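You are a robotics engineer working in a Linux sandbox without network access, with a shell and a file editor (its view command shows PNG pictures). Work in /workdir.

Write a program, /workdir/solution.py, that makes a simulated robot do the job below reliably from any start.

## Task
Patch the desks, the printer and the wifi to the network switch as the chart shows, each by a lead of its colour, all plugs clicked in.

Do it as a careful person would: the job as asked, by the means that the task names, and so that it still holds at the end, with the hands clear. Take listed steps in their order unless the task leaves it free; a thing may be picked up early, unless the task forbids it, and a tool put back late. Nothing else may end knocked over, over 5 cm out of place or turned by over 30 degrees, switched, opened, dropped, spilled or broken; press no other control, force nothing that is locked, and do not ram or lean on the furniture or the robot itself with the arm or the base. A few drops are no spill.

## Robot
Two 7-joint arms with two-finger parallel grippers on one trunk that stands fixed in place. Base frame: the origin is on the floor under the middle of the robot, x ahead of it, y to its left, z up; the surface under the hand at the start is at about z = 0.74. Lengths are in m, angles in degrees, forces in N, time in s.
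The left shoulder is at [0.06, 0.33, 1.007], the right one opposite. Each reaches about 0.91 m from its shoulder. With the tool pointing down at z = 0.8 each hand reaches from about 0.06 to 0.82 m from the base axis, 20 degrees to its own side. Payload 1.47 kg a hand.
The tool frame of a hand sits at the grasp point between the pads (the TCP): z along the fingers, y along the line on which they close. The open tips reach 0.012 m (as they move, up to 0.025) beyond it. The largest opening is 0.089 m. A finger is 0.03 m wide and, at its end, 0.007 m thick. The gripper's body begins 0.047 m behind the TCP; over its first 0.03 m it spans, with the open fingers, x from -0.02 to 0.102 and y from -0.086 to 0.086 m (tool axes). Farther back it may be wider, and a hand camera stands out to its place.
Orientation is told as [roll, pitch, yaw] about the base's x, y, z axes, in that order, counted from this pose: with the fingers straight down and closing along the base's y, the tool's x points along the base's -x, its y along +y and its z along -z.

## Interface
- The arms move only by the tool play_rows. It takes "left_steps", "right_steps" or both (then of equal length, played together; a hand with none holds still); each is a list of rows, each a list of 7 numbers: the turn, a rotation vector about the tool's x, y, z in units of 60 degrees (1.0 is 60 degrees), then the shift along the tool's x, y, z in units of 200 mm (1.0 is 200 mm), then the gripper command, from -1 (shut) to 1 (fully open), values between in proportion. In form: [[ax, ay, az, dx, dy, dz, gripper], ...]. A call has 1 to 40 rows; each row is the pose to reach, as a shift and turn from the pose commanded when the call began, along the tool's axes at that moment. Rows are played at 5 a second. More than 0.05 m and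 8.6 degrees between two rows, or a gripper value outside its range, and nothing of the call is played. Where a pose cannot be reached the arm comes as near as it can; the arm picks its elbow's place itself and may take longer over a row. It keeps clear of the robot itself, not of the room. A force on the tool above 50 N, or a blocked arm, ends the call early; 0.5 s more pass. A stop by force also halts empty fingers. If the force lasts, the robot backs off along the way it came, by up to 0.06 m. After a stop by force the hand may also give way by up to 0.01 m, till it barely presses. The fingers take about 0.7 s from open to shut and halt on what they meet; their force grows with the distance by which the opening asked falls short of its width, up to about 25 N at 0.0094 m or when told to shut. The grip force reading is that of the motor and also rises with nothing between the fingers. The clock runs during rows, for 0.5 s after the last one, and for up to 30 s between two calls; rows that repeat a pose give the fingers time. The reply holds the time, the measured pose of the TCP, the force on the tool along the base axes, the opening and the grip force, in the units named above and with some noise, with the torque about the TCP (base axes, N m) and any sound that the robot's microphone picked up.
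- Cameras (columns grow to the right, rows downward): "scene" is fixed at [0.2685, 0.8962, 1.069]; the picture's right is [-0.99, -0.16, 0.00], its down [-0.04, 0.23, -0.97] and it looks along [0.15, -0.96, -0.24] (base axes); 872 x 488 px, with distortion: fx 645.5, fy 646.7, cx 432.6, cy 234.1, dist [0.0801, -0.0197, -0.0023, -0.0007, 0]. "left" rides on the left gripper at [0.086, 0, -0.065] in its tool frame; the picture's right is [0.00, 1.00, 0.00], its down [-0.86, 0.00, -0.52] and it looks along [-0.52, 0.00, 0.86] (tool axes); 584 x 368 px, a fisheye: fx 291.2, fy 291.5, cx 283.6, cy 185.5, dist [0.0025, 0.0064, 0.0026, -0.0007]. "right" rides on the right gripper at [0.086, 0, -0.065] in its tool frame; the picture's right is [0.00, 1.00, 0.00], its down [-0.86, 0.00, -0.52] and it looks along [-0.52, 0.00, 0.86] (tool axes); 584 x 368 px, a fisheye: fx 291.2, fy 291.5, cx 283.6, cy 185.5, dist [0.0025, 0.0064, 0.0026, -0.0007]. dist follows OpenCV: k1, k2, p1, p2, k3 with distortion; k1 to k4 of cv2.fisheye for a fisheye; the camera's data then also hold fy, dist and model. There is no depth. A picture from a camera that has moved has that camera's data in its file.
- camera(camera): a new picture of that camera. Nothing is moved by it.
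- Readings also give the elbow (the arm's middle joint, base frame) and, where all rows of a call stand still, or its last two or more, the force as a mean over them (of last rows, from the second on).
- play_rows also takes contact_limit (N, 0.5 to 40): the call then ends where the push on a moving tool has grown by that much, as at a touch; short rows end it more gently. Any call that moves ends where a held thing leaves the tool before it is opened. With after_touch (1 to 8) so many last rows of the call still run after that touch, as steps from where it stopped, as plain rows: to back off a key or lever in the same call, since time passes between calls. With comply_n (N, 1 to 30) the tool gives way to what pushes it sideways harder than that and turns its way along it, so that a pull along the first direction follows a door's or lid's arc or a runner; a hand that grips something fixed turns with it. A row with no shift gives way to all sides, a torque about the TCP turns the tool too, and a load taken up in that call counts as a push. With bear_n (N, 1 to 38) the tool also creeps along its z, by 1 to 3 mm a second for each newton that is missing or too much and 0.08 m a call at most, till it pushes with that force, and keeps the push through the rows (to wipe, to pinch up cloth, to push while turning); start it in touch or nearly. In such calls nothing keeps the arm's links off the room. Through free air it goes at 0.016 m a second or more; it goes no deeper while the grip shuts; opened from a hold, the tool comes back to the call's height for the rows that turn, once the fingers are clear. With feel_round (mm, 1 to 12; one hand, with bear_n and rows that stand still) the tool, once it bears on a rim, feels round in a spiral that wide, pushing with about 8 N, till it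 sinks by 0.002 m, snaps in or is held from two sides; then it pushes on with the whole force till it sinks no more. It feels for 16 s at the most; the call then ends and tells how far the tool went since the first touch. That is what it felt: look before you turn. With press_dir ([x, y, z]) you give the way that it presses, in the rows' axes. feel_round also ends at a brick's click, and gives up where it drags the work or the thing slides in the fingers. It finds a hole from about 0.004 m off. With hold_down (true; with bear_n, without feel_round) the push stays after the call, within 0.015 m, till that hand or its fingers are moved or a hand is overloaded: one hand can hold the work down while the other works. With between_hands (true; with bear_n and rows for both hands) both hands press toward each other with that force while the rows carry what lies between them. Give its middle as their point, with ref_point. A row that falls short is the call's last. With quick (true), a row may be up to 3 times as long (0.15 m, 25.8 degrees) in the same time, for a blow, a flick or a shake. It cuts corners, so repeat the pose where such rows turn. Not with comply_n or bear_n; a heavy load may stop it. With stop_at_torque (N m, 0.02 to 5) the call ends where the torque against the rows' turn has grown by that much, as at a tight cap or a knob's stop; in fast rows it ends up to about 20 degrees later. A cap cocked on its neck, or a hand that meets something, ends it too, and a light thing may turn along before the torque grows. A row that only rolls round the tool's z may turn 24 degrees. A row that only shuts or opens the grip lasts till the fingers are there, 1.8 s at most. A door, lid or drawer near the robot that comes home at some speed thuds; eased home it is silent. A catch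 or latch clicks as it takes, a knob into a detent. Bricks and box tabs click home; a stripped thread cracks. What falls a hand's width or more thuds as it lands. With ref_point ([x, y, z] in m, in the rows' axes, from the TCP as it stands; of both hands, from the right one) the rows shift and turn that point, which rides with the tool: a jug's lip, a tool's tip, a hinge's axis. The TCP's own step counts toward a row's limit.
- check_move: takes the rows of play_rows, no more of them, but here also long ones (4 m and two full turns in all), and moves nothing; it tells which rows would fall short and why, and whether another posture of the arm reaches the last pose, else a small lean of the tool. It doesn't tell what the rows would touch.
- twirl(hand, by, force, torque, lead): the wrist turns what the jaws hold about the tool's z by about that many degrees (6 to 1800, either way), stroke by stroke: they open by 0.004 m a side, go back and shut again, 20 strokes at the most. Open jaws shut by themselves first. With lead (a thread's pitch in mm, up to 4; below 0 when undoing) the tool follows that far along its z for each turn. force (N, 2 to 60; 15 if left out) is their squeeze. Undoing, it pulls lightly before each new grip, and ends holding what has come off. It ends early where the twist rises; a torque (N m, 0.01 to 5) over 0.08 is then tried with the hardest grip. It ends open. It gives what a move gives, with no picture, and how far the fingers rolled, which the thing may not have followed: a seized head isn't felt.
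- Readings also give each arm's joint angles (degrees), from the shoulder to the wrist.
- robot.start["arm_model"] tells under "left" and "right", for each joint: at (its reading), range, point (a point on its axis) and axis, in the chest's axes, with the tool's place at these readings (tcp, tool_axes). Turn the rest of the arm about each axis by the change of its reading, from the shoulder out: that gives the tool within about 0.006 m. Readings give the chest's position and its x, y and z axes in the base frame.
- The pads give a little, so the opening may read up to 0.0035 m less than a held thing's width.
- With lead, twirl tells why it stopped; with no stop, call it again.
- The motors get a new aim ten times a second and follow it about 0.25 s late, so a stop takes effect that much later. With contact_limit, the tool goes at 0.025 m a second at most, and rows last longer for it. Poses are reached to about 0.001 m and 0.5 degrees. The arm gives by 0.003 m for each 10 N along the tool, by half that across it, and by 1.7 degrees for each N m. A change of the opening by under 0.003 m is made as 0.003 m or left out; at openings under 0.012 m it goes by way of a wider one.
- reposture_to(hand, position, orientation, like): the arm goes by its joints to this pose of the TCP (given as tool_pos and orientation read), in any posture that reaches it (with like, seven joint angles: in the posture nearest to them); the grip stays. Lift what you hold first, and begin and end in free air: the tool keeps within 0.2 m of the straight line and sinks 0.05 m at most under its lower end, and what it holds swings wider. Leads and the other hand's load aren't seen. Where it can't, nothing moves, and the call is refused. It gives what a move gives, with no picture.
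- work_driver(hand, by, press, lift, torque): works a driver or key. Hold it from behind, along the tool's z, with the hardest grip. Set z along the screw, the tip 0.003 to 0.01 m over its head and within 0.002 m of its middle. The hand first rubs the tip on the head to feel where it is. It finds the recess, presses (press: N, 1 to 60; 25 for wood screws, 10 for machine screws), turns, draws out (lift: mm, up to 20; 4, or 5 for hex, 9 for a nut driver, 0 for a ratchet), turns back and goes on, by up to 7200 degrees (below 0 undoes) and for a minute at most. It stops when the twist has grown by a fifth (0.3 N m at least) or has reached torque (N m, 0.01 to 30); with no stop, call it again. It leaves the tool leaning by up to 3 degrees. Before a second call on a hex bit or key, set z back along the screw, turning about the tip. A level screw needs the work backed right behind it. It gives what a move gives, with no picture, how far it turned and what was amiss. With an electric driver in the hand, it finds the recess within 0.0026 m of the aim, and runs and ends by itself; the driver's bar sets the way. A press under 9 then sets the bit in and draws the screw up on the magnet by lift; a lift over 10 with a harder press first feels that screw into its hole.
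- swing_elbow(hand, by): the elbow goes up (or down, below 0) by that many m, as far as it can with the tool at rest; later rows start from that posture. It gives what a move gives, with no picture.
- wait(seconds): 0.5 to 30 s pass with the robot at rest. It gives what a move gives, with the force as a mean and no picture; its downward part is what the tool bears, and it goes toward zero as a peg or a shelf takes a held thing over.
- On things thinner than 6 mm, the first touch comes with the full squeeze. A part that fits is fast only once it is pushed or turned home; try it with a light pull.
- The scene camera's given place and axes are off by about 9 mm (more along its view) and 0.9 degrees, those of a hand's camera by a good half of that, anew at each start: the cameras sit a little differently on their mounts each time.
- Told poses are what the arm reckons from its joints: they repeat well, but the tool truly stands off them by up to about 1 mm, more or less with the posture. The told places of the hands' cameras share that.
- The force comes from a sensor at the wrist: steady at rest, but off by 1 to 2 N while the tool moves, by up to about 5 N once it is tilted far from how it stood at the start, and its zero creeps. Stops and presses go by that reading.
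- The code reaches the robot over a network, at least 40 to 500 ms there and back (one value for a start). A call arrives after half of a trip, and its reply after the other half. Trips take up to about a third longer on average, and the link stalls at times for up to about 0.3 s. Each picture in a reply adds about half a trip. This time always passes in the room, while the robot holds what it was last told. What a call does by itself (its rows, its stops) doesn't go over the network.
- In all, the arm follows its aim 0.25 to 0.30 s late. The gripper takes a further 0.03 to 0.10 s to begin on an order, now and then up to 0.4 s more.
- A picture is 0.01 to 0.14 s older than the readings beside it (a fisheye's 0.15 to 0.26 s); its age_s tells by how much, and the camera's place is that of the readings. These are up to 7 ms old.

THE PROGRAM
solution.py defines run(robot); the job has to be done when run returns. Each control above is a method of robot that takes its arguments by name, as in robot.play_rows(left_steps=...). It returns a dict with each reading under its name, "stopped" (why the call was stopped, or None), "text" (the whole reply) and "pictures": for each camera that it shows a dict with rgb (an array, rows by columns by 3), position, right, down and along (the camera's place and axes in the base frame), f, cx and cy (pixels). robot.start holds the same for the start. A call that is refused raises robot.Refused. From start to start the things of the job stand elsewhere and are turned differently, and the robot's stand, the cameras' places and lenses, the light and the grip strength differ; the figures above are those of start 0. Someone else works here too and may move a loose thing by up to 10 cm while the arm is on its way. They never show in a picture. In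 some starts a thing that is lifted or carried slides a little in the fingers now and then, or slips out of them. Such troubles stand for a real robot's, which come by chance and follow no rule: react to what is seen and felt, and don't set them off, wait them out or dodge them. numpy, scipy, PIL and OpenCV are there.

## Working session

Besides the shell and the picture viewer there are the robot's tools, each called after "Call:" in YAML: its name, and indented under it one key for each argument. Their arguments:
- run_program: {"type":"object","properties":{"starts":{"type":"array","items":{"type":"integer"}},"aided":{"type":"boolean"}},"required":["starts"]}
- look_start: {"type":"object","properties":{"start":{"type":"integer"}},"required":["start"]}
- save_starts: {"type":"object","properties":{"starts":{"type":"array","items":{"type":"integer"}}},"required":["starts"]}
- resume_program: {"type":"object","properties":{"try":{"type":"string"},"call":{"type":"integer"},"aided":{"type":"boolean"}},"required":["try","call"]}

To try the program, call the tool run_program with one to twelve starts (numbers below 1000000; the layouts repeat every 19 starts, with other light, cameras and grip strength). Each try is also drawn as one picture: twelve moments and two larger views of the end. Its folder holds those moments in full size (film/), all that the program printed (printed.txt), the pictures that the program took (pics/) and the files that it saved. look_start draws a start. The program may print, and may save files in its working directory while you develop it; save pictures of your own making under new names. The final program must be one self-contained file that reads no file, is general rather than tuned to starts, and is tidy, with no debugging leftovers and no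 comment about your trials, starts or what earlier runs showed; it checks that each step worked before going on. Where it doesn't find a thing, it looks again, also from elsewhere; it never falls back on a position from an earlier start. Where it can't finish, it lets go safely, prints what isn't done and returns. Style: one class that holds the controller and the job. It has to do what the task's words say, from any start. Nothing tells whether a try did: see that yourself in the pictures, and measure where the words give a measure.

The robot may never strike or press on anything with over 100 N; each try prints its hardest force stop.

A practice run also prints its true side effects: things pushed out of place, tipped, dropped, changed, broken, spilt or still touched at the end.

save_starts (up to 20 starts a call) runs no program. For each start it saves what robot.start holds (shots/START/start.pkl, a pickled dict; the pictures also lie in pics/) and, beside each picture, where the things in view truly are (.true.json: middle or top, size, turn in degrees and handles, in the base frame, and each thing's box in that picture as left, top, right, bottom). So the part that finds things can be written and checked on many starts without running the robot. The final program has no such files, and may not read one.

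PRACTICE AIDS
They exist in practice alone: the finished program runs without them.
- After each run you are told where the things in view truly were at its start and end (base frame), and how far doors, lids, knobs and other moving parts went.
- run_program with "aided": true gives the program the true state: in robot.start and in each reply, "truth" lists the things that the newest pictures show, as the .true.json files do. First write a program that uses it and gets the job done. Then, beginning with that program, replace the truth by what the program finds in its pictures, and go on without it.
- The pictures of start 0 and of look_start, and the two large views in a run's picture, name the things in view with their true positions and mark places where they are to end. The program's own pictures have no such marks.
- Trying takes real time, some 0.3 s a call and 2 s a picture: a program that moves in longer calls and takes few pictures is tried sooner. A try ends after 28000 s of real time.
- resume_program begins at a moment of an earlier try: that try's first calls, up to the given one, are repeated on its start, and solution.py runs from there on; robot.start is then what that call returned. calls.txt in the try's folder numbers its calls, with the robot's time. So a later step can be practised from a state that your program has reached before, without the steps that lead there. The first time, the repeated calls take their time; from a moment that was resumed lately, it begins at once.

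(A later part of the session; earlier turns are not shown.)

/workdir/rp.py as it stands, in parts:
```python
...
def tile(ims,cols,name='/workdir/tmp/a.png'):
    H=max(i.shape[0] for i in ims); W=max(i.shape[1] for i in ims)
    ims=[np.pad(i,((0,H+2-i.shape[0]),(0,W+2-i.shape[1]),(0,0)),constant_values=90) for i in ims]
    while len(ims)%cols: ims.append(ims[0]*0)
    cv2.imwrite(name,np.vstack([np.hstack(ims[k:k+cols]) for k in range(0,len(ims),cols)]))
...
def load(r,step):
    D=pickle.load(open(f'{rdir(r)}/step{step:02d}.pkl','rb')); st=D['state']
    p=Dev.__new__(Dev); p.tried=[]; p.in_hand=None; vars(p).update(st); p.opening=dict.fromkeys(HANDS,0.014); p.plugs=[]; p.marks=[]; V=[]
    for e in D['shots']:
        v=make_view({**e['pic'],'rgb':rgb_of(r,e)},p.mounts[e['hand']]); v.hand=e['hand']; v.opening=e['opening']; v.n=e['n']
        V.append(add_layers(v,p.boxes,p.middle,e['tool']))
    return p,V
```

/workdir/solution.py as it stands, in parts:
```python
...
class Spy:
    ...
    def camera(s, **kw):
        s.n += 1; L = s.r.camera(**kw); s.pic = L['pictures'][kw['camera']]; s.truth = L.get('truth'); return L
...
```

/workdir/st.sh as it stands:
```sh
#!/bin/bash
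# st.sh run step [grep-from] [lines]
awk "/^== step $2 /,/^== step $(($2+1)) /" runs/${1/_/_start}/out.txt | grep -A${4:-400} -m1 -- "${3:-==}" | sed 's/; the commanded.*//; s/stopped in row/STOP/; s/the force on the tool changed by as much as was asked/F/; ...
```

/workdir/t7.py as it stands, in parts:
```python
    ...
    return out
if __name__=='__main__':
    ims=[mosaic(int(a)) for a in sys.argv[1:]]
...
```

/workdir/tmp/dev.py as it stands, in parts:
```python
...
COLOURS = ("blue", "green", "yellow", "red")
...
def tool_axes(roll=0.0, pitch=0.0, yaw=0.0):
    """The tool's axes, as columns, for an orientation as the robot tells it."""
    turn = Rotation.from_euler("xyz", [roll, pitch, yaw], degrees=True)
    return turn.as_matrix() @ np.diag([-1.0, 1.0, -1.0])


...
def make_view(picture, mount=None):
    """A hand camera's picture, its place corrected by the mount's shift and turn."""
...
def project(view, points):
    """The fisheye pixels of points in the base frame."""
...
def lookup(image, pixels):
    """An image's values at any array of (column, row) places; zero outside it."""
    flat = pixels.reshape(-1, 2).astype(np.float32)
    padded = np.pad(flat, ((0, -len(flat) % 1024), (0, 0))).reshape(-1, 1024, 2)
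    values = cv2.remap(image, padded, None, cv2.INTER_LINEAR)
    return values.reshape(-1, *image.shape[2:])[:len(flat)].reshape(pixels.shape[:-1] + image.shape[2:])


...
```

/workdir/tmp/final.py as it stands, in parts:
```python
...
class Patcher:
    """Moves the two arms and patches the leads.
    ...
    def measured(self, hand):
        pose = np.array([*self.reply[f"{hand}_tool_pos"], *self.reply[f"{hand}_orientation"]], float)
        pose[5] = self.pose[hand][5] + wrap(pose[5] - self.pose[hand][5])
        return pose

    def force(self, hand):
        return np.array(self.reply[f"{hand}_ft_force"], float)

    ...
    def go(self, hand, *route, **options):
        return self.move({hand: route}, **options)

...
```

```bash
cd /workdir && cat > ih2.py <<'EOF'
exec(open('/workdir/rp.py').read())
for f in sorted(sum([glob.glob(f'runs/{a}*/step*.pkl') for a in sys.argv[1:]],[])):
    D=pickle.load(open(f,'rb')); O={}
    for e in D['shots']:
        if not e.get('tag') or not e['truth']: continue
        g=e['grasp']; t=e['tool']
        P=[q for q in e['truth'] if q['name'].endswith('plug') and np.linalg.norm(np.array(q['centre'])-t[:3])<0.035]
        if not P: continue
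        q=min(P,key=lambda q:np.linalg.norm(np.array(q['centre'])-t[:3])); d=(np.array(q['centre'])-t[:3])@tool_axes(*t[3:])*1000; s=1 if g['flip'] else -1
        yaw=(q['yaw']+90-t[5]+90)%180-90
        O.setdefault(e['hand'],[f"{f.split('/')[1][-7:]}:{f[-6:-4]} {e['hand'][0]}{'F' if g['flip'] else ' '} est a{g['ahead']*1000+3:.1f} b{g['below']*1000:.1f} p{g['pitch']:.0f}"]).append(f"{e['tag']} a{s*d[0]:.1f} y{d[1]:.1f} b{d[2]:.1f} yaw{yaw:.0f} tilt{q['tilt']} (tool p{t[4]:.0f})")
    for o in O.values(): print(' | '.join(o))
EOF
python3 ih2.py 015
```

```text
_start0:00 l  est a11.8 b19.8 p0 | grip a11.9 y-0.2 b19.8 yaw-0 tilt88 (tool p0) | pre a12.0 y-0.1 b19.3 yaw0 tilt88 (tool p-0)
_start0:00 r  est a8.0 b19.7 p0 | grip a7.7 y0.6 b19.7 yaw0 tilt90 (tool p0) | pre a7.1 y0.1 b20.1 yaw0 tilt90 (tool p-0)
_start0:02 r  est a11.4 b23.6 p0 | grip a11.1 y-0.0 b23.6 yaw-0 tilt87 (tool p0) | pre a11.1 y-0.1 b23.0 yaw0 tilt91 (tool p-0)
_start0:02 l  est a11.5 b20.6 p0 | grip a12.0 y-0.5 b20.6 yaw0 tilt90 (tool p0) | pre a11.8 y-0.3 b21.1 yaw-0 tilt90 (tool p-0)
_start0:05 r  est a11.0 b21.3 p0 | grip a12.0 y-0.6 b20.2 yaw-1 tilt87 (tool p0) | pre a11.7 y-0.2 b20.1 yaw0 tilt91 (tool p-0)
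_start0:05 l  est a12.5 b21.3 p0 | grip a12.2 y-0.2 b21.3 yaw-0 tilt90 (tool p0) | pre a12.6 y0.3 b21.6 yaw0 tilt91 (tool p-0)
start11:00 r  est a11.9 b20.3 p0 | grip a12.0 y0.5 b20.3 yaw0 tilt90 (tool p-0) | pre a12.5 y0.8 b20.2 yaw0 tilt90 (tool p-0)
start11:00 l  est a12.3 b19.7 p0 | grip a12.1 y-1.0 b19.7 yaw-1 tilt90 (tool p-0) | pre a12.2 y-0.9 b19.8 yaw-0 tilt90 (tool p0)
start11:01 l  est a11.1 b20.1 p0 | grip a11.6 y-0.7 b20.2 yaw0 tilt90 (tool p-0) | pre a11.0 y-0.2 b20.1 yaw-0 tilt90 (tool p0)
start11:01 r  est a10.6 b20.7 p0 | grip a9.0 y0.8 b20.7 yaw1 tilt90 (tool p0) | pre a9.7 y0.4 b20.4 yaw-0 tilt90 (tool p-0)
start11:03 l  est a11.2 b21.2 p0 | grip a11.6 y-0.2 b21.2 yaw0 tilt87 (tool p-0) | pre a11.7 y-0.8 b20.8 yaw-0 tilt88 (tool p-0)
start11:03 r  est a11.7 b21.1 p0 | grip a11.6 y0.3 b21.0 yaw1 tilt90 (tool p0) | pre a12.3 y0.7 b20.9 yaw-0 tilt90 (tool p0)
start14:00 l  est a10.7 b20.0 p0 | grip a10.3 y-0.5 b19.9 yaw-1 tilt90 (tool p0) | pre a11.1 y-0.5 b19.6 yaw-0 tilt91 (tool p-0)
start14:00 r  est a11.9 b20.4 p0 | grip a11.5 y-0.1 b20.4 yaw-0 tilt90 (tool p0) | pre a11.8 y0.5 b20.2 yaw-0 tilt90 (tool p0)
start14:01 l  est a11.4 b19.6 p0 | grip a11.2 y-0.4 b19.6 yaw-0 tilt90 (tool p-0)
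start14:02 l  est a11.5 b21.3 p0 | grip a11.4 y-0.1 b21.3 yaw-1 tilt90 (tool p0) | pre a12.5 y-0.1 b21.4 yaw-0 tilt90 (tool p-0)
start14:02 r  est a11.0 b19.6 p0 | grip a11.4 y-0.1 b19.6 yaw0 tilt90 (tool p0) | pre a11.2 y-0.2 b19.5 yaw-0 tilt90 (tool p0)
_start3:00 l  est a15.1 b19.7 p0 | grip a15.5 y0.5 b19.7 yaw0 tilt90 (tool p-0) | pre a15.0 y-0.2 b20.2 yaw0 tilt91 (tool p0)
_start3:00 r  est a11.1 b20.7 p0 | grip a11.7 y-0.8 b20.8 yaw-0 tilt90 (tool p-0) | pre a11.9 y-0.7 b20.6 yaw0 tilt90 (tool p0)
_start3:01 l  est a11.4 b19.5 p0 | grip a11.2 y0.3 b19.5 yaw0 tilt90 (tool p-0) | pre a11.9 y0.0 b19.0 yaw-0 tilt90 (tool p0)
_start3:01 r  est a11.2 b20.4 p-12 | grip a12.2 y-0.6 b22.5 yaw-1 tilt90 (tool p0) | pre a12.3 y-0.8 b22.6 yaw-0 tilt78 (tool p12)
_start3:02 r  est a11.5 b20.9 p7 | grip a12.6 y0.8 b21.6 yaw0 tilt83 (tool p0) | pre a12.1 y-0.6 b21.5 yaw0 tilt90 (tool p-7)
_start3:04 l  est a11.8 b24.3 p0 | grip a11.5 y0.3 b24.3 yaw-0 tilt90 (tool p0) | pre a12.3 y0.4 b24.7 yaw-0 tilt90 (tool p-0)
_start3:04 r  est a11.1 b20.6 p0 | grip a12.1 y-0.0 b20.6 yaw-1 tilt90 (tool p-0) | pre a11.2 y-0.3 b20.3 yaw0 tilt90 (tool p-0)
_start5:00 r  est a12.3 b19.9 p0 | grip a12.3 y-0.9 b19.9 yaw-0 tilt90 (tool p0) | pre a12.0 y-1.2 b19.9 yaw0 tilt90 (tool p0)
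_start5:00 l  est a11.7 b20.4 p0 | grip a13.2 y0.3 b20.4 yaw-0 tilt90 (tool p0) | pre a11.8 y1.2 b21.3 yaw0 tilt90 (tool p-0)
_start5:02 r  est a11.3 b20.1 p0 | grip a12.5 y-0.5 b20.1 yaw-1 tilt90 (tool p0) | pre a11.9 y-0.3 b20.1 yaw0 tilt90 (tool p0)
_start5:02 l  est a12.5 b20.2 p0 | grip a13.3 y-0.1 b20.2 yaw0 tilt90 (tool p0) | pre a12.1 y1.2 b21.1 yaw0 tilt90 (tool p-0)
_start8:00 l  est a11.3 b20.8 p0 | grip a10.7 y-0.3 b19.9 yaw1 tilt87 (tool p0) | pre a10.0 y-0.0 b19.8 yaw-0 tilt90 (tool p-0)
_start8:00 r  est a11.7 b20.0 p12 | grip a9.2 y0.1 b21.0 yaw0 tilt85 (tool p0) | pre a9.5 y-0.1 b21.4 yaw-0 tilt100 (tool p-12)
```

```bash
cd /workdir && cat src/b_chart.py | head -30; cat > ih3.py <<'EOF'
exec(open('/workdir/rp.py').read())
def samples(prefixes):
    for f in sorted(sum([glob.glob(f'runs/{a}*/step*.pkl') for a in prefixes],[])):
        D=pickle.load(open(f,'rb')); st=D['state']
        for e in D['shots']:
            if not e.get('tag'): continue
            v=make_view({**e['pic'],'rgb':cv2.imdecode(e['png'],1)},st['mounts'][e['hand']]); v.hand=e['hand']; v.opening=e['opening']
            t=e['tool']; g=e['grasp']; q=None
            P=[q for q in (e['truth'] or []) if q['name'].endswith('plug') and np.linalg.norm(np.array(q['centre'])-t[:3])<0.04]
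            if P: q=min(P,key=lambda q:np.linalg.norm(np.array(q['centre'])-t[:3]))
            yield SimpleNamespace(name=f"{f.split('/')[1].replace('_start','_')}:{f[-6:-4]}{e['hand'][0]}{'F' if g['flip'] else ''}{e['tag'][0]}",v=v,tool=t,g=g,q=q,colour=e['colour'],st=st,tag=e['tag'],hand=e['hand'])
if __name__=='__main__':
    ims=[]
    for S in samples(sys.argv[1:]):
        if S.tag!='pre': continue
        ax=tool_axes(*S.tool[3:]); s=1 if S.g['flip'] else -1
        xs,ys=np.meshgrid(np.arange(-0.04,0.04,0.00025),np.arange(-0.011,0.011,0.00025),indexing='ij')
        pts=S.tool[:3]+np.stack([s*(xs+S.g['ahead']),ys,0*xs+S.g['below']-0.006],-1)@ax.T
        im=lookup(S.v.rgb,project(S.v,pts))[::-1,:,::-1]; im=np.uint8(255*(im/255).clip(0,1)**0.6).copy()
        for x in (0.0125,-0.0125,0.027): cv2.line(im,(0,int((0.04-x)/0.00025)),(8,int((0.04-x)/0.00025)),(255,0,255),1)
        cv2.putText(im,S.name[4:-1],(2,12),0,0.4,(255,0,255),1); ims.append(im)
    tile(ims,19)
EOF
python3 ih3.py 015
```

```text
# ---------------------------------------------------------------- colours and the chart

def colour_shares(rgb, white):
    """For each pixel, how fully it has each of the leads' colours."""
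    red, green, blue = np.moveaxis(cv2.GaussianBlur(rgb, (0, 0), 0.6) / white.astype(np.float32), -1, 0)
    most, least = np.maximum(np.maximum(red, green), blue), np.minimum(np.minimum(red, green), blue)
    hue = np.degrees(np.arctan2(0.866 * (green - blue), red - 0.5 * (green + blue)))
    nearest = np.abs(wrap(hue[..., None] - np.array([218, 135, 46, 0], np.float32))).argmin(-1)
    share = (most - least) / (most + 0.25) / np.array([0.56, 0.46, 0.72, 0.64], np.float32)[nearest]
    return np.eye(len(COLOURS), dtype=np.float32)[nearest] * share[..., None]


def glyph(patch):
    """Dark print on a light ground, centred and scaled so that prints can be compared."""
    ground, ink = np.percentile(patch, 75), np.percentile(patch, 1)
    dark = np.clip((ground - patch) / max(ground - ink, 1.0), 0, 1).astype(np.float32)
    moments = cv2.moments(np.clip(dark - 0.35, 0, 1))
    mass = moments["m00"] + 1e-6
    scale = np.sqrt((moments["mu20"] + moments["mu02"]) / mass + 1e-6) / 14
    placing = np.array([[scale, 0, moments["m10"] / mass - 32 * scale], [0, scale, moments["m01"] / mass - 32 * scale]])
    dark = cv2.warpAffine(dark, placing, (64, 64), flags=cv2.INTER_LINEAR | cv2.WARP_INVERSE_MAP)
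    dark = cv2.GaussianBlur(dark, (0, 0), 1.0) - cv2.GaussianBlur(dark, (0, 0), 5.0)
    return dark.ravel() / (np.linalg.norm(dark) + 1e-6)


def port_labels(views, box, kind):
    """The label over each port of a box, as most of the views show it."""
    right, down = np.arange(-0.0137, 0.0138, 0.0003)[None], np.arange(-0.031, -0.013, 0.0003)[:, None]
```

View /workdir/tmp/a.png

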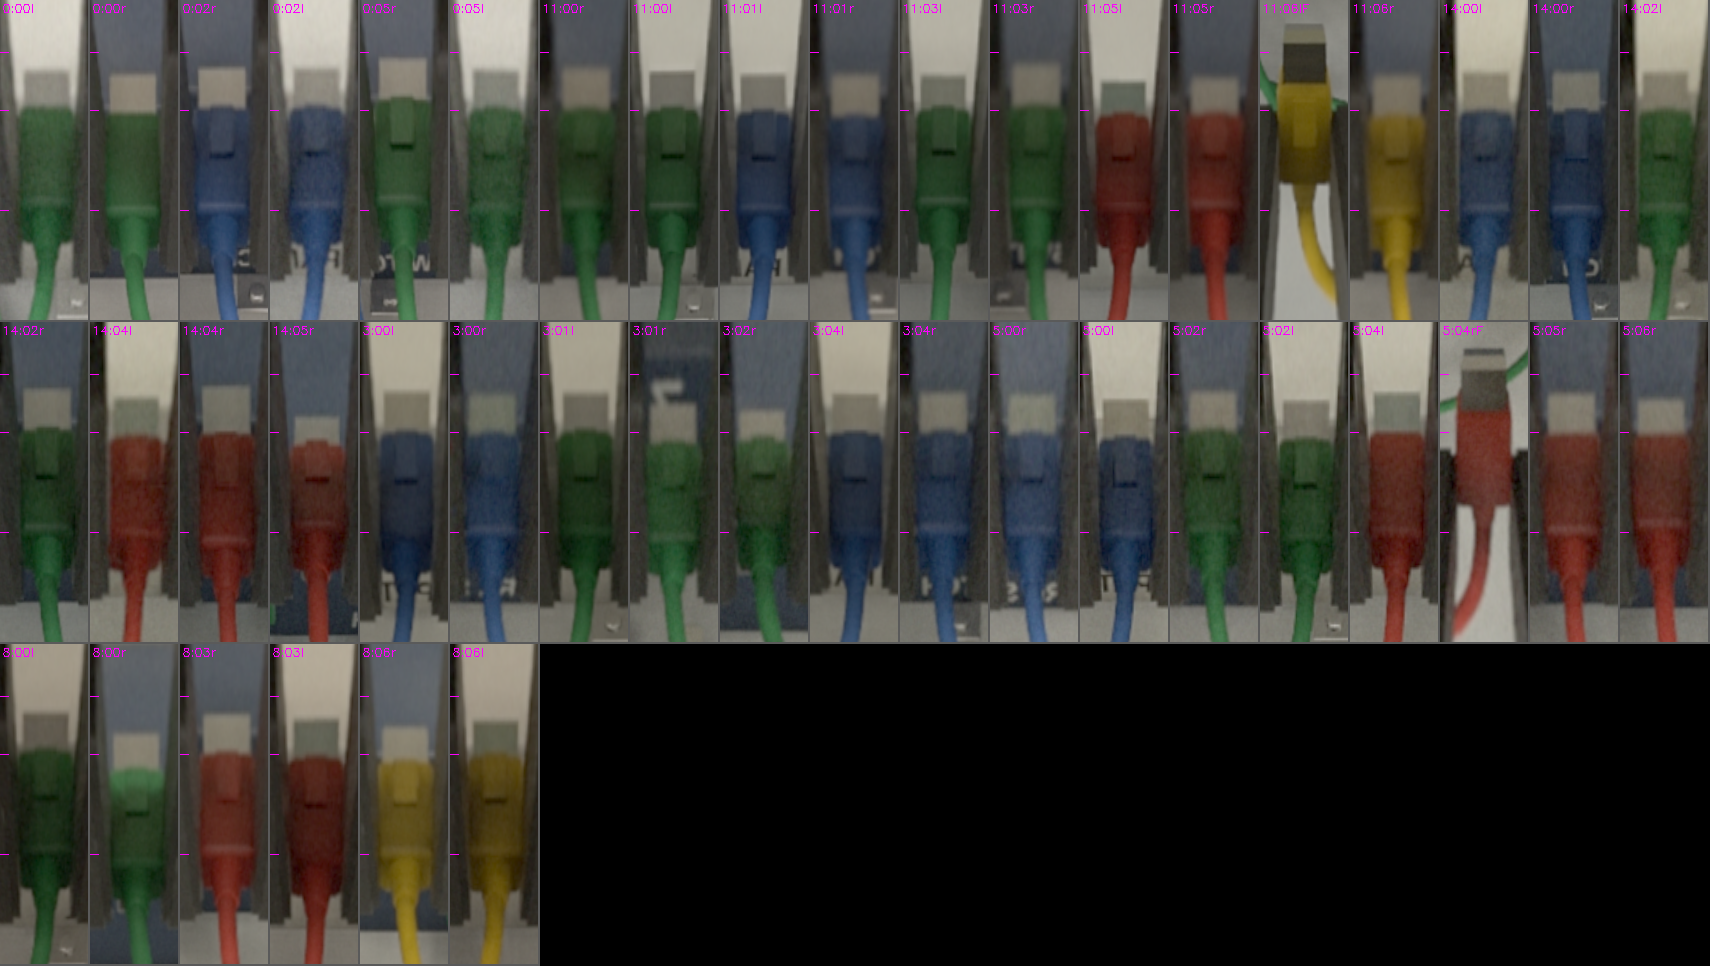

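```bash
cd /workdir && J=1 ./st.sh 015_14 4 "> push_home right" 21 | cut -c1-150; J=1 ./st.sh 015_5 5 "> push_home right" 20 | cut -c1-150; grep -h "find_boxes" -A0 runs/015_start14/out.txt; python3 - <<'EOF'
import pickle,numpy as np
np.set_printoptions(precision=4,suppress=True)
for s in (0,3,5,8,11,14):
    st=pickle.load(open(f'/workdir/runs/015_start{s}/step00.pkl','rb'))['state']; print(s,st['boxes']['panel'],st['boxes']['switch'])
EOF
```

```text
> push_home right [0.5125 -0.1267 0.8003 0.0 -0.0 -0.0] [1.0000 -0.0003 0.0000 0.0 0.0 0.0] 
#296 t=537.9 r n=2 p=[0.5079,-0.1268,0.801] o=[-0.1,-0.1,0.1] F=[-0.4,0.4,0.3] w=0.0144 J=[152,-31,-126,121,-36,45,-131] ez=1.24
#297 t=539.4 r n=4 p=[0.5162,-0.1265,0.8004] o=[-0.2,0.4,0.1] F=[-8.7,-1.0,1.9] w=0.0144 J=[154,-32,-126,119,-36,47,-131] ez=1.24
#298 t=540.4 r n=1 p=[0.5163,-0.1265,0.8004] o=[-0.3,0.7,0.2] F=[-14.8,-2.8,5.0] w=0.0144 J=[154,-32,-127,119,-35,47,-132] ez=1.24
#299 t=542.2 r n=5 p=[0.5071,-0.1267,0.8013] o=[0.0,-0.1,0.0] F=[0.0,0.5,0.1] w=0.0144 J=[153,-30,-126,122,-35,45,-131] ez=1.24
#300 t=543.4 r n=2 p=[0.5074,-0.1267,0.8037] o=[-0.1,-0.1,0.0] F=[-0.3,0.7,0.1] w=0.0144 J=[152,-30,-126,122,-35,46,-131] ez=1.25
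#301 t=545.0 r n=4 p=[0.5147,-0.1258,0.8026] o=[0.2,0.7,0.3] F=[-13.4,-0.9,4.0] w=0.0144 J=[153,-32,-126,119,-35,47,-132] ez=1.24
#302 t=546.5 r n=4 p=[0.5075,-0.1266,0.8036] o=[0.3,0.0,0.2] F=[0.0,0.5,-0.4] w=0.0144 J=[152,-30,-126,122,-34,45,-132] ez=1.25
#303 t=547.8 r n=2 p=[0.5075,-0.1265,0.8069] o=[-0.1,0.0,-0.3] F=[-0.1,0.3,-0.1] w=0.0144 J=[153,-30,-126,121,-34,46,-131] ez=1.25
#304 t=549.3 r n=4 p=[0.5148,-0.126,0.8058] o=[-0.3,0.8,0.3] F=[-12.6,-1.3,3.8] w=0.0144 J=[154,-32,-126,119,-35,48,-132] ez=1.24
#305 t=550.9 r n=4 p=[0.5077,-0.1267,0.8076] o=[-0.1,0.1,0.3] F=[-0.3,0.6,0.0] w=0.0144 J=[152,-30,-125,121,-35,46,-132] ez=1.25
#306 t=552.3 r n=3 p=[0.5075,-0.1267,0.7971] o=[-0.1,0.1,-0.3] F=[-0.2,0.4,0.6] w=0.0144 J=[154,-31,-127,121,-35,45,-131] ez=1.24
#307 t=553.9 r n=4 p=[0.5153,-0.1266,0.798] o=[-0.1,0.5,-0.2] F=[-12.1,-2.0,5.4] w=0.0144 J=[154,-32,-127,119,-36,46,-131] ez=1.24
#308 t=555.5 r n=4 p=[0.5076,-0.1268,0.7983] o=[0.3,-0.1,0.1] F=[-0.2,0.3,0.3] w=0.0144 J=[153,-31,-126,122,-36,45,-131] ez=1.24
#309 t=556.7 r n=2 p=[0.507,-0.1243,0.8019] o=[-0.2,-0.1,0.1] F=[-0.1,0.3,-0.2] w=0.0144 J=[153,-31,-126,121,-36,46,-130] ez=1.24
#310 t=558.2 r n=4 p=[0.5146,-0.1234,0.8012] o=[0.2,0.8,0.0] F=[-12.2,-1.0,3.1] w=0.0144 J=[154,-33,-126,119,-36,47,-131] ez=1.24
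#311 t=559.8 r n=4 p=[0.5076,-0.1237,0.8023] o=[0.3,0.0,-0.2] F=[-0.1,0.3,0.2] w=0.0144 J=[153,-30,-126,121,-35,45,-131] ez=1.24
#312 t=561.2 r n=3 p=[0.5077,-0.1295,0.8024] o=[-0.2,0.0,0.2] F=[0.1,0.6,-0.1] w=0.0144 J=[153,-30,-126,122,-35,45,-132] ez=1.25
#313 t=562.8 r n=4 p=[0.5164,-0.1273,0.8004] o=[-0.2,0.5,-0.2] F=[-7.3,1.5,0.5] w=0.0144 J=[154,-32,-127,119,-36,47,-131] ez=1.24
#314 t=563.8 r n=1 p=[0.5165,-0.1272,0.8005] o=[-0.3,0.8,-0.2] F=[-10.8,1.5,1.3] w=0.0144 J=[154,-32,-127,119,-36,47,-131] ez=1.24
#315 t=564.8 r n=1 p=[0.5168,-0.127,0.8004] o=[-0.5,1.2,-0.4] F=[-16.9,-0.7,4.3] w=0.0144 J=[154,-33,-127,118,-36,48,-131] ez=1.24
#316 t=566.5 r n=5 p=[0.5072,-0.1287,0.8017] o=[-0.1,0.1,-0.1] F=[-0.5,0.6,0.2] w=0.0144 J=[153,-30,-126,122,-35,45,-131] ez=1.25
> push_home right [0.6134 -0.0766 0.8000 0.0 -0.0 0.1] [1.0000 0.0013 0.0000 0.0 0.0 0.0] 
#368 t=629.8 r n=2 p=[0.609,-0.0771,0.8005] o=[-0.3,-0.2,0.2] F=[0.3,0.2,0.2] w=0.0144 J=[3,40,27,93,-22,52,-142] ez=1.20
#369 t=631.3 r n=4 p=[0.6167,-0.0757,0.8007] o=[-0.3,1.1,0.0] F=[-11.5,-2.8,4.8] w=0.0144 J=[3,42,27,89,-22,55,-143] ez=1.19
#370 t=632.7 r n=4 p=[0.6083,-0.0768,0.8009] o=[0.1,0.4,0.2] F=[0.4,0.3,0.4] w=0.0144 J=[3,40,28,93,-22,53,-142] ez=1.20
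#371 t=633.7 r n=2 p=[0.6082,-0.0765,0.8034] o=[0.2,-0.1,-0.3] F=[0.3,0.3,0.2] w=0.0144 J=[3,40,28,93,-22,52,-142] ez=1.20
#372 t=635.1 r n=4 p=[0.6172,-0.0755,0.8009] o=[-0.5,0.6,0.2] F=[-6.8,-0.5,-0.2] w=0.0144 J=[4,42,27,89,-22,55,-142] ez=1.19
#373 t=635.9 r n=1 p=[0.6174,-0.0753,0.801] o=[-0.6,0.9,0.0] F=[-12.9,-2.7,2.1] w=0.0144 J=[4,42,27,89,-22,55,-142] ez=1.19
#374 t=637.5 r n=5 p=[0.609,-0.0763,0.8045] o=[-0.3,-0.2,0.2] F=[0.4,-0.1,0.1] w=0.0144 J=[3,40,27,93,-22,53,-142] ez=1.20
#375 t=638.5 r n=2 p=[0.6082,-0.0763,0.8059] o=[0.1,0.2,0.2] F=[0.4,0.2,0.3] w=0.0144 J=[2,40,28,93,-22,53,-142] ez=1.20
#376 t=640.0 r n=4 p=[0.6152,-0.0762,0.8049] o=[-0.2,1.0,0.2] F=[-12.4,-2.1,3.6] w=0.0144 J=[3,42,28,90,-22,55,-143] ez=1.19
#377 t=641.4 r n=4 p=[0.6083,-0.0764,0.8066] o=[0.1,0.2,0.2] F=[0.4,0.3,0.5] w=0.0144 J=[2,40,28,93,-22,53,-142] ez=1.20
#378 t=642.6 r n=3 p=[0.6085,-0.0771,0.7975] o=[-0.3,-0.4,-0.3] F=[0.2,0.0,0.4] w=0.0144 J=[3,40,27,94,-23,52,-141] ez=1.20
#379 t=644.0 r n=4 p=[0.6149,-0.0776,0.7968] o=[-0.3,1.0,-0.3] F=[-15.6,-4.5,5.4] w=0.0144 J=[3,42,27,90,-22,54,-142] ez=1.19
#380 t=645.4 r n=4 p=[0.6084,-0.0766,0.7975] o=[0.1,0.2,0.2] F=[0.2,0.1,0.4] w=0.0144 J=[2,41,28,93,-22,52,-142] ez=1.20
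#381 t=646.6 r n=3 p=[0.6089,-0.0744,0.8018] o=[0.1,0.2,0.2] F=[0.0,0.2,0.3] w=0.0144 J=[3,40,28,92,-22,53,-142] ez=1.20
#382 t=648.1 r n=4 p=[0.6152,-0.0731,0.8006] o=[0.0,0.5,0.1] F=[-12.3,-1.8,3.1] w=0.0144 J=[3,42,28,90,-22,54,-142] ez=1.19
#383 t=649.5 r n=4 p=[0.6079,-0.0743,0.8016] o=[0.2,-0.3,-0.1] F=[-0.2,-0.1,0.0] w=0.0144 J=[3,40,28,93,-22,52,-141] ez=1.20
#384 t=650.5 r n=2 p=[0.6086,-0.0786,0.8027] o=[-0.4,0.1,0.3] F=[0.2,-0.1,0.6] w=0.0144 J=[2,40,28,93,-22,53,-142] ez=1.20
#385 t=651.9 r n=4 p=[0.6152,-0.0783,0.8008] o=[-0.1,0.6,-0.1] F=[-13.0,-2.1,3.6] w=0.0144 J=[3,42,28,90,-22,54,-142] ez=1.20
#386 t=653.3 r n=4 p=[0.6088,-0.0795,0.8019] o=[0.2,-0.1,-0.1] F=[0.2,-0.1,0.6] w=0.0144 J=[2,40,28,94,-22,52,-142] ez=1.20
#387 t=654.5 r n=3 p=[0.6081,-0.0771,0.7947] o=[0.2,-0.1,-0.1] F=[0.3,-0.1,0.5] w=0.0144 J=[2,41,28,94,-23,51,-141] ez=1.20
  < find_boxes True
0 [0.5478 0.185  0.78   0.0393] [ 0.548  -0.0853  0.78    0.0005]
3 [ 0.6479  0.1856  0.78   -0.009 ] [ 0.6483 -0.0843  0.78    0.0412]
5 [ 0.648   0.2346  0.78   -0.0095] [ 0.6485 -0.0346  0.78    0.0743]
8 [ 0.5495  0.2358  0.78   -0.0827] [ 0.5493 -0.0344  0.78   -0.0595]
11 [0.5483 0.1855 0.78   0.0718] [ 0.5489 -0.0848  0.78   -0.0151]
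14 [0.5484 0.1856 0.78   0.0921] [ 0.5484 -0.0847  0.78   -0.0145]
```

```bash
cd /workdir && sed -n '293,299p' runs/015_start14/calls.txt | cut -c1-150; cat > tmp/exp.py <<'EOF'

def run(robot):
    sys.stdout, real = open('out.txt', 'w', buffering=1), sys.stdout
    np.set_printoptions(precision=1, suppress=True)
    p = Patcher(robot); h = 'right'; p.opening = {'left': 0.021, 'right': 0.0}
    print(p.pose[h] * 1000)
    mouth = np.array(MOUTH); f = np.array([1., 0, 0, 0, 0, 0]); nose = np.array([0.0355, 0, -0.0205])
    robot.camera(camera='right')
    def probe(y=0, z=0, r=0, pi=0, ya=0):
        R = Rotation.from_euler('xyz', [r, pi, ya], degrees=True)
        aim = mouth + [*(nose - R.apply(nose) + [0, y / 1000, z / 1000]), r, pi, ya]
        p.go(h, aim - 0.004 * f, step=0.005); F0 = p.force(h)
        p.go(h, aim + 0.008 * f, step=0.004, hold=0, pressing=True)
        d = (p.measured(h) - aim)[:3] * 1000; F = p.force(h) - F0
        p.go(h, aim - 0.004 * f, step=0.006, hold=0)
        return f'{d[0]:.1f}/{-F[0]:.0f}({F[1]:.0f},{F[2]:.0f})'
    print('base', probe())
    for name, values in (('r', (-8, -4, 4, 8)), ('pi', (-10, -5, 5, 10)), ('ya', (-6, -3, 3, 6))):
        print(name, values, [probe(**{name: v}) for v in values])
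    for z in (2, 1, 0, -1, -2):
        print('z', z, [probe(y, z) for y in (1, 0, -1, -2)])
    robot.camera(camera='right')
    sys.stdout = real
EOF
cat tmp/final.py > solution.py; echo "import sys; MOUTH=[0.5125,-0.1267,0.8003,0,0,0]" >> solution.py; cat tmp/exp.py >> solution.py
```

```text
293 532.5 s camera
294 534.9 s play_rows
295 536.7 s play_rows
296 537.9 s play_rows
297 539.4 s play_rows
298 540.4 s play_rows
299 542.2 s play_rows
```

Call:
resume_program:
  try: "015_start14"
  call: 295
  aided: true

```text
start 14: the program ran to its end; ended at 675 s after 101 calls; force stops 0; side effects: net red lead8 b is still touched; picture: runs/016_start14/film.png
truly, at the start (base frame, m): blue patch lead middle [0.348, 0.092, 0.743]; blue plug middle [0.473, 0.116, 0.746], turned -88.0 degrees; blue plug middle [0.474, 0.076, 0.746], turned -88.0 degrees; blue patch lead middle [0.346, -0.171, 0.743]; blue plug middle [0.469, -0.141, 0.746], turned -85.0 degrees; blue plug middle [0.473, -0.181, 0.746], turned -85.0 degrees; blue patch lead middle [0.332, 0.354, 0.743]; blue plug middle [0.458, 0.355, 0.746], turned -98.0 degrees; blue plug middle [0.453, 0.315, 0.746], turned -98.0 degrees; green patch lead middle [0.316, -0.105, 0.743]; green plug middle [0.429, -0.048, 0.746], turned -72.0 degrees; green plug middle [0.442, -0.086, 0.746], turned -72.0 degrees; green patch lead middle [0.328, 0.184, 0.743]; green plug middle [0.455, 0.194, 0.746], turned -95.0 degrees; green plug middle [0.451, 0.154, 0.746], turned -95.0 degrees; green patch lead middle [0.443, -0.283, 0.743]
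truly, at the end (base frame, m): blue patch lead middle [0.348, 0.092, 0.743]; blue plug middle [0.473, 0.116, 0.746], turned -88.0 degrees; blue plug middle [0.474, 0.076, 0.746], turned -88.0 degrees; blue patch lead middle [0.451, 0.064, 0.763]; blue plug middle [0.538, 0.227, 0.78], turned -89.0 degrees; blue plug middle [0.538, -0.098, 0.78], turned -91.0 degrees; blue patch lead middle [0.332, 0.354, 0.743]; blue plug middle [0.458, 0.355, 0.746], turned -98.0 degrees; blue plug middle [0.453, 0.315, 0.746], turned -98.0 degrees; green patch lead middle [0.448, 0.008, 0.764]; green plug middle [0.537, 0.17, 0.78], turned -87.0 degrees; green plug middle [0.538, -0.154, 0.78], turned -92.0 degrees; green patch lead middle [0.328, 0.184, 0.743]; green plug middle [0.455, 0.194, 0.746], turned -95.0 degrees; green plug middle [0.451, 0.154, 0.746], turned -95.0 degrees; green patch lead middle [0.443, -0.283, 0.743]
```

```bash
cd /workdir; d=$(ls -d runs/* | tail -1); echo $d; cat $d/out.txt; ls $d/pics | tail
```

```text
runs/016_start14
[ 503.7 -126.9  800.6 -100.   400.     0. ]
base 3.8/8(-2,3)
r (-8, -4, 4, 8) ['2.4/11(-3,5)', '3.0/11(-3,5)', '2.8/10(-2,4)', '2.4/12(-3,3)']
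pi (-10, -5, 5, 10) ['3.6/10(-4,3)', '3.1/10(-2,3)', '6.2/6(-2,3)', '5.2/6(-0,1)']
ya (-6, -3, 3, 6) ['1.9/15(-4,7)', '3.3/8(-2,3)', '2.9/10(-2,4)', '1.2/12(-3,5)']
z 2 ['5.3/6(-2,2)', '5.3/5(-0,0)', '5.3/7(0,1)', '6.1/4(2,1)']
z 1 ['5.4/6(-4,3)', '4.9/6(-2,3)', '5.2/7(-1,3)', '5.0/8(0,5)']
z 0 ['2.7/10(-1,3)', '5.2/8(-1,5)', '3.7/9(-2,4)', '3.2/10(-0,2)']
z -1 ['2.8/12(-4,4)', '3.5/9(-2,5)', '2.8/11(-2,5)', '2.7/11(-2,3)']
z -2 ['2.7/11(-3,5)', '2.8/11(-2,6)', '2.8/11(-3,4)', '2.8/11(-2,4)']
340_right.json
340_right.png
444_right.json
444_right.png
```

```bash
cd /workdir; python3 - <<'EOF'
s=open('/workdir/tmp/exp.py').read()
i=s.index("    print('base'"); j=s.index("    robot.camera(camera='right')\n    sys")
s=s[:i]+'''    for z in (5, 4, 3, 2, 1, 0, -1, -2):
        print('z', z, [probe(y, z, pi=6) for y in (3, 1.5, 0, -1.5, -3)])
    for name, values in (('r', (-10, -7, -4, 4, 7, 10)), ('pi', (-12, -6, 12, 18, 24)), ('ya', (-9, -6, -3, 3, 6, 9))):
        print(name, values, [probe(**{'z': 1.5, 'y': -0.3, 'pi': 6, name: v}) for v in values])
'''+s[j:]
open('/workdir/tmp/exp.py','w').write(s)
EOF
cat tmp/final.py > solution.py; echo "import sys; MOUTH=[0.5125,-0.1267,0.8003,0,0,0]" >> solution.py; cat tmp/exp.py >> solution.py
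```

```text
(no output)
```

Call:
resume_program:
  try: "015_start14"
  call: 295
  aided: true

```text
start 14: the program ran to its end; ended at 774 s after 173 calls; force stops 0; side effects: net red lead8 b is still touched; picture: runs/017_start14/film.png
truly, at the start (base frame, m): blue patch lead middle [0.348, 0.092, 0.743]; blue plug middle [0.473, 0.116, 0.746], turned -88.0 degrees; blue plug middle [0.474, 0.076, 0.746], turned -88.0 degrees; blue patch lead middle [0.346, -0.171, 0.743]; blue plug middle [0.469, -0.141, 0.746], turned -85.0 degrees; blue plug middle [0.473, -0.181, 0.746], turned -85.0 degrees; blue patch lead middle [0.332, 0.354, 0.743]; blue plug middle [0.458, 0.355, 0.746], turned -98.0 degrees; blue plug middle [0.453, 0.315, 0.746], turned -98.0 degrees; green patch lead middle [0.316, -0.105, 0.743]; green plug middle [0.429, -0.048, 0.746], turned -72.0 degrees; green plug middle [0.442, -0.086, 0.746], turned -72.0 degrees; green patch lead middle [0.328, 0.184, 0.743]; green plug middle [0.455, 0.194, 0.746], turned -95.0 degrees; green plug middle [0.451, 0.154, 0.746], turned -95.0 degrees; green patch lead middle [0.443, -0.283, 0.743]
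truly, at the end (base frame, m): blue patch lead middle [0.348, 0.092, 0.743]; blue plug middle [0.473, 0.116, 0.746], turned -88.0 degrees; blue plug middle [0.474, 0.076, 0.746], turned -88.0 degrees; blue patch lead middle [0.451, 0.064, 0.764]; blue plug middle [0.538, 0.227, 0.78], turned -89.0 degrees; blue plug middle [0.538, -0.099, 0.78], turned -90.0 degrees; blue patch lead middle [0.332, 0.354, 0.743]; blue plug middle [0.458, 0.355, 0.746], turned -98.0 degrees; blue plug middle [0.453, 0.315, 0.746], turned -98.0 degrees; green patch lead middle [0.448, 0.008, 0.764]; green plug middle [0.537, 0.171, 0.78], turned -88.0 degrees; green plug middle [0.538, -0.154, 0.78], turned -91.0 degrees; green patch lead middle [0.328, 0.184, 0.743]; green plug middle [0.455, 0.194, 0.746], turned -95.0 degrees; green plug middle [0.451, 0.154, 0.746], turned -95.0 degrees; green patch lead middle [0.443, -0.283, 0.743]
```

```bash
cd /workdir; d=$(ls -d runs/* | tail -1); echo $d; cat $d/out.txt
```

```text
runs/017_start14
[ 503.7 -126.9  800.6 -100.   400.     0. ]
z 5 ['2.1/12(-1,3)', '2.3/10(-1,2)', '2.1/10(-0,2)', '2.3/11(-2,3)', '2.3/12(-1,4)']
z 4 ['2.2/12(-2,3)', '2.1/11(-2,3)', '2.0/11(-2,3)', '2.1/12(-2,4)', '2.1/12(-1,4)']
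z 3 ['2.0/12(-3,3)', '2.2/12(-2,3)', '4.3/3(0,-4)', '3.7/6(0,-2)', '2.3/9(-1,2)']
z 2 ['2.3/10(-2,3)', '5.4/4(-2,-2)', '5.6/4(-0,-2)', '5.4/3(2,-1)', '2.3/12(-1,4)']
z 1 ['2.6/9(-0,2)', '2.5/10(-1,3)', '5.8/4(-1,2)', '6.2/4(0,0)', '2.5/10(-1,3)']
z 0 ['2.8/12(-1,3)', '2.6/11(-2,3)', '6.9/4(-3,4)', '5.8/5(0,2)', '2.7/9(-1,2)']
z -1 ['2.6/9(-1,2)', '2.5/12(-2,4)', '4.3/8(-2,4)', '6.4/5(-0,3)', '2.7/10(-2,3)']
z -2 ['2.5/9(-1,2)', '2.5/9(0,3)', '5.6/5(-0,2)', '6.6/5(0,3)', '2.8/11(-2,4)']
r (-10, -7, -4, 4, 7, 10) ['3.6/8(-2,2)', '3.9/9(-2,3)', '4.8/5(-1,-1)', '4.6/5(0,-1)', '4.4/6(-1,0)', '3.9/8(-0,2)']
pi (-12, -6, 12, 18, 24) ['3.6/11(-3,5)', '3.5/9(-1,2)', '5.1/5(-0,-1)', '3.5/8(-1,-0)', '2.7/8(-0,-0)']
ya (-9, -6, -3, 3, 6, 9) ['6.0/4(-1,-2)', '5.5/4(0,-2)', '6.0/3(0,-3)', '5.8/4(-1,-0)', '5.9/4(-0,-1)', '5.9/5(-0,2)']
```

```bash
cd /workdir; cat > ih4.py <<'EOF'
__name__='x'; exec(open('/workdir/ih3.py').read())
from scipy.ndimage import gaussian_filter1d
def edges(S):
    ax=tool_axes(*S.tool[3:]); s=1 if S.g['flip'] else -1; g=S.g
    us=np.arange(-0.035,0.045,0.0001)
    def strip(ys):
        pts=S.tool[:3]+np.stack(np.broadcast_arrays(s*(us[:,None]+g['ahead']),np.array(ys),g['below']-0.006),-1)@ax.T
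        return lookup(S.v.rgb,project(S.v,pts)).mean(1)
    mid=strip(np.linspace(-0.004,0.004,9)); side=strip([-0.006,-0.0055,-0.005,0.005,0.0055,0.006])
    out=[]
    body=mid[np.abs(us)<0.004].mean(0); 
    for prof,kind in ((mid,'f'),(side,'r')):
        ch=prof/prof.sum(1,keepdims=True)-1/3; b=body/body.sum()-1/3; c=ch@b/(b@b)
        G=np.linalg.norm(gaussian_filter1d(prof,5,axis=0,order=1),axis=1)
        if kind=='f':
            u0=us[(us>0)&(c<0.5)][0]; w=np.abs(us-u0)<0.0025; f=us[w][G[w].argmax()]
            w=(us>f+0.004)&(us<f+(0.016 if not g['flip'] else 0.027)); out+=[u0,f,us[w][G[w].argmax()]]
        else:
            u0=us[(us<0)&(c<0.5)]; u0=u0[-1] if len(u0) else -0.03; w=np.abs(us-u0)<0.0025; out+=[u0,us[w][G[w].argmax()]]
    return np.array(out)*1000
R={}
for S in samples(sys.argv[1:]):
    e=edges(S); t=''
    if S.q is not None:
        d=(np.array(S.q['centre'])-S.tool[:3])@tool_axes(*S.tool[3:])*1000; s=1 if S.g['flip'] else -1
        t=f"da{s*d[0]-3-S.g['ahead']*1000:.1f} db{d[2]-S.g['below']*1000:.1f} t{S.q['tilt']-90}/{S.tool[4]:.0f}"
    R.setdefault(S.name[4:-1],[]).append(f"{COLOURS[S.colour][0]} c{e[0]:.1f} f{e[1]:.1f} L{e[2]-e[1]:.1f} r{e[3]:.1f}" + (' '+t if S.tag=='pre' else ''))
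for k,v in R.items(): print(k,' | '.join(v))
EOF
python3 ih4.py 015
```

```text
0:00l g c12.7 f12.9 L9.0 r-21.5 | g c12.8 f13.3 L9.1 r-20.6 da0.2 db-0.5 t-2/-0
0:00r g c11.3 f11.7 L9.1 r-22.1 | g c11.4 f11.7 L9.5 r-22.0 da-0.8 db0.4 t0/-0
0:02r b c12.7 f13.3 L7.7 r-21.4 | b c12.2 f13.3 L9.5 r-21.9 da-0.3 db-0.6 t1/-0
0:02l b c13.3 f14.2 L9.3 r-21.0 | b c12.4 f13.4 L9.3 r-20.6 da0.2 db0.5 t0/-0
0:05r g c14.4 f14.8 L7.9 r-20.7 | g c14.8 f15.6 L9.6 r-20.1 da0.6 db-1.2 t1/-0
0:05l g c13.0 f13.4 L9.3 r-21.8 | g c12.6 f13.0 L9.4 r-21.1 da0.1 db0.3 t1/-0
11:00r g c12.9 f13.5 L9.5 r-20.3 | g c12.3 f13.0 L9.8 r-20.4 da0.6 db-0.1 t0/-0
11:00l g c12.4 f13.0 L9.0 r-22.4 | g c12.4 f13.0 L9.1 r-21.6 da-0.1 db0.1 t0/0
11:01l b c11.9 f12.2 L9.2 r-22.5 | b c11.3 f12.3 L9.1 r-21.8 da-0.1 db0.0 t0/0
11:01r b c10.6 f11.9 L10.0 r-21.5 | b c10.0 f11.1 L10.0 r-21.9 da-0.8 db-0.3 t0/-0
11:03l g c12.9 f13.5 L8.0 r-21.2 | g c12.5 f13.2 L7.8 r-20.7 da0.5 db-0.4 t-2/-0
11:03r g c12.5 f13.4 L9.6 r-19.8 | g c12.7 f13.7 L10.0 r-19.1 da0.7 db-0.2 t0/0
11:05l r c11.3 f11.5 L7.9 r-21.9 | r c11.1 f11.5 L7.9 r-21.1 
11:05r r c11.7 f11.8 L8.2 r-21.7 | r c11.2 f11.7 L8.6 r-21.5 
11:06lF y c20.1 f19.2 L10.4 r-5.3 | y c19.9 f18.9 L10.2 r-5.3 
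11:06r y c12.2 f12.1 L9.5 r-22.0 | y c11.3 f11.1 L9.7 r-22.6 
14:00l b c11.7 f12.4 L9.3 r-21.6 | b c11.2 f12.4 L9.4 r-21.2 da0.5 db-0.4 t1/-0
14:00r b c12.6 f12.9 L8.9 r-22.3 | b c11.6 f12.6 L9.1 r-22.9 da-0.1 db-0.2 t0/0
14:01l g c12.3 f12.5 L9.5 r-21.8
14:02l g c12.5 f12.7 L9.3 r-21.5 | g c12.0 f12.5 L9.4 r-21.2 da0.9 db0.1 t0/-0
14:02r g c12.8 f13.0 L9.3 r-22.2 | g c12.9 f13.5 L9.6 r-21.7 da0.2 db-0.1 t0/0
14:04l r c11.0 f11.2 L9.5 r-22.5 | r c11.0 f11.5 L9.4 r-21.4 
14:04r r c12.3 f12.7 L9.1 r-22.7 | r c11.8 f12.3 L11.5 r-23.5 
14:05r r c9.8 f10.1 L5.7 r-22.4 | r c9.8 f10.3 L5.8 r-21.9 
3:00l b c11.9 f12.9 L9.2 r-22.4 | b c11.5 f12.6 L10.0 r-21.8 da-0.1 db0.5 t1/0
3:00r b c11.2 f12.6 L9.2 r-21.7 | b c11.3 f12.3 L9.3 r-22.5 da0.8 db-0.1 t0/0
3:01l g c12.1 f12.8 L8.9 r-22.0 | g c12.3 f12.9 L9.2 r-21.4 da0.5 db-0.5 t0/0
3:01r g c9.6 f10.1 L9.0 r-23.2 | g c9.5 f10.0 L15.1 r-22.5 da1.1 db2.2 t-12/12
3:02r g c10.5 f11.1 L6.2 r-21.3 | g c10.6 f11.2 L6.4 r-21.4 da0.5 db0.6 t0/-7
3:04l b c12.0 f12.9 L9.3 r-21.4 | b c11.6 f12.6 L9.3 r-21.0 da0.5 db0.4 t0/-0
3:04r b c12.2 f13.1 L9.0 r-21.3 | b c11.5 f12.8 L9.3 r-22.3 da0.1 db-0.3 t0/-0
5:00r b c12.1 f12.7 L8.9 r-21.9 | b c11.3 f12.3 L9.3 r-22.7 da-0.3 db-0.0 t0/0
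5:00l b c11.2 f11.6 L9.3 r-22.1 | b c10.1 f11.2 L9.3 r-21.8 da0.1 db0.9 t0/-0
5:02r g c12.6 f13.2 L9.0 r-21.7 | g c12.5 f13.2 L9.2 r-21.1 da0.6 db0.0 t0/0
5:02l g c10.9 f11.1 L9.4 r-22.9 | g c10.4 f10.9 L9.3 r-22.6 da-0.4 db0.9 t0/-0
5:04l r c11.9 f12.2 L9.5 r-22.0 | r c12.1 f12.4 L9.9 r-21.2 
5:04rF r c17.5 f17.5 L15.6 r-6.6 | r c18.2 f17.6 L15.7 r-5.6 
5:05r r c12.4 f12.4 L9.6 r-22.4 | r c11.7 f12.0 L9.8 r-22.3 
5:06r r c11.9 f11.9 L8.4 r-21.4 | r c11.7 f11.9 L8.5 r-21.4 
8:00l g c12.8 f13.2 L8.0 r-20.0 | g c13.1 f13.7 L9.0 r-20.6 da-1.3 db-1.0 t0/-0
8:00r g c9.0 f9.4 L7.4 r-23.1 | g c8.5 f8.8 L8.5 r-23.6 da-2.1 db1.3 t10/-12
8:03r r c12.6 f13.0 L9.2 r-21.6 | r c12.3 f12.8 L9.4 r-20.7 
8:03l r c11.6 f12.0 L9.3 r-22.7 | r c11.3 f11.7 L9.4 r-22.4 
8:06r y c11.2 f10.8 L8.6 r-22.3 | y c10.9 f10.8 L8.3 r-21.3 
8:06l y c13.0 f12.6 L8.4 r-22.9 | y c12.6 f12.5 L8.1 r-21.6 
```

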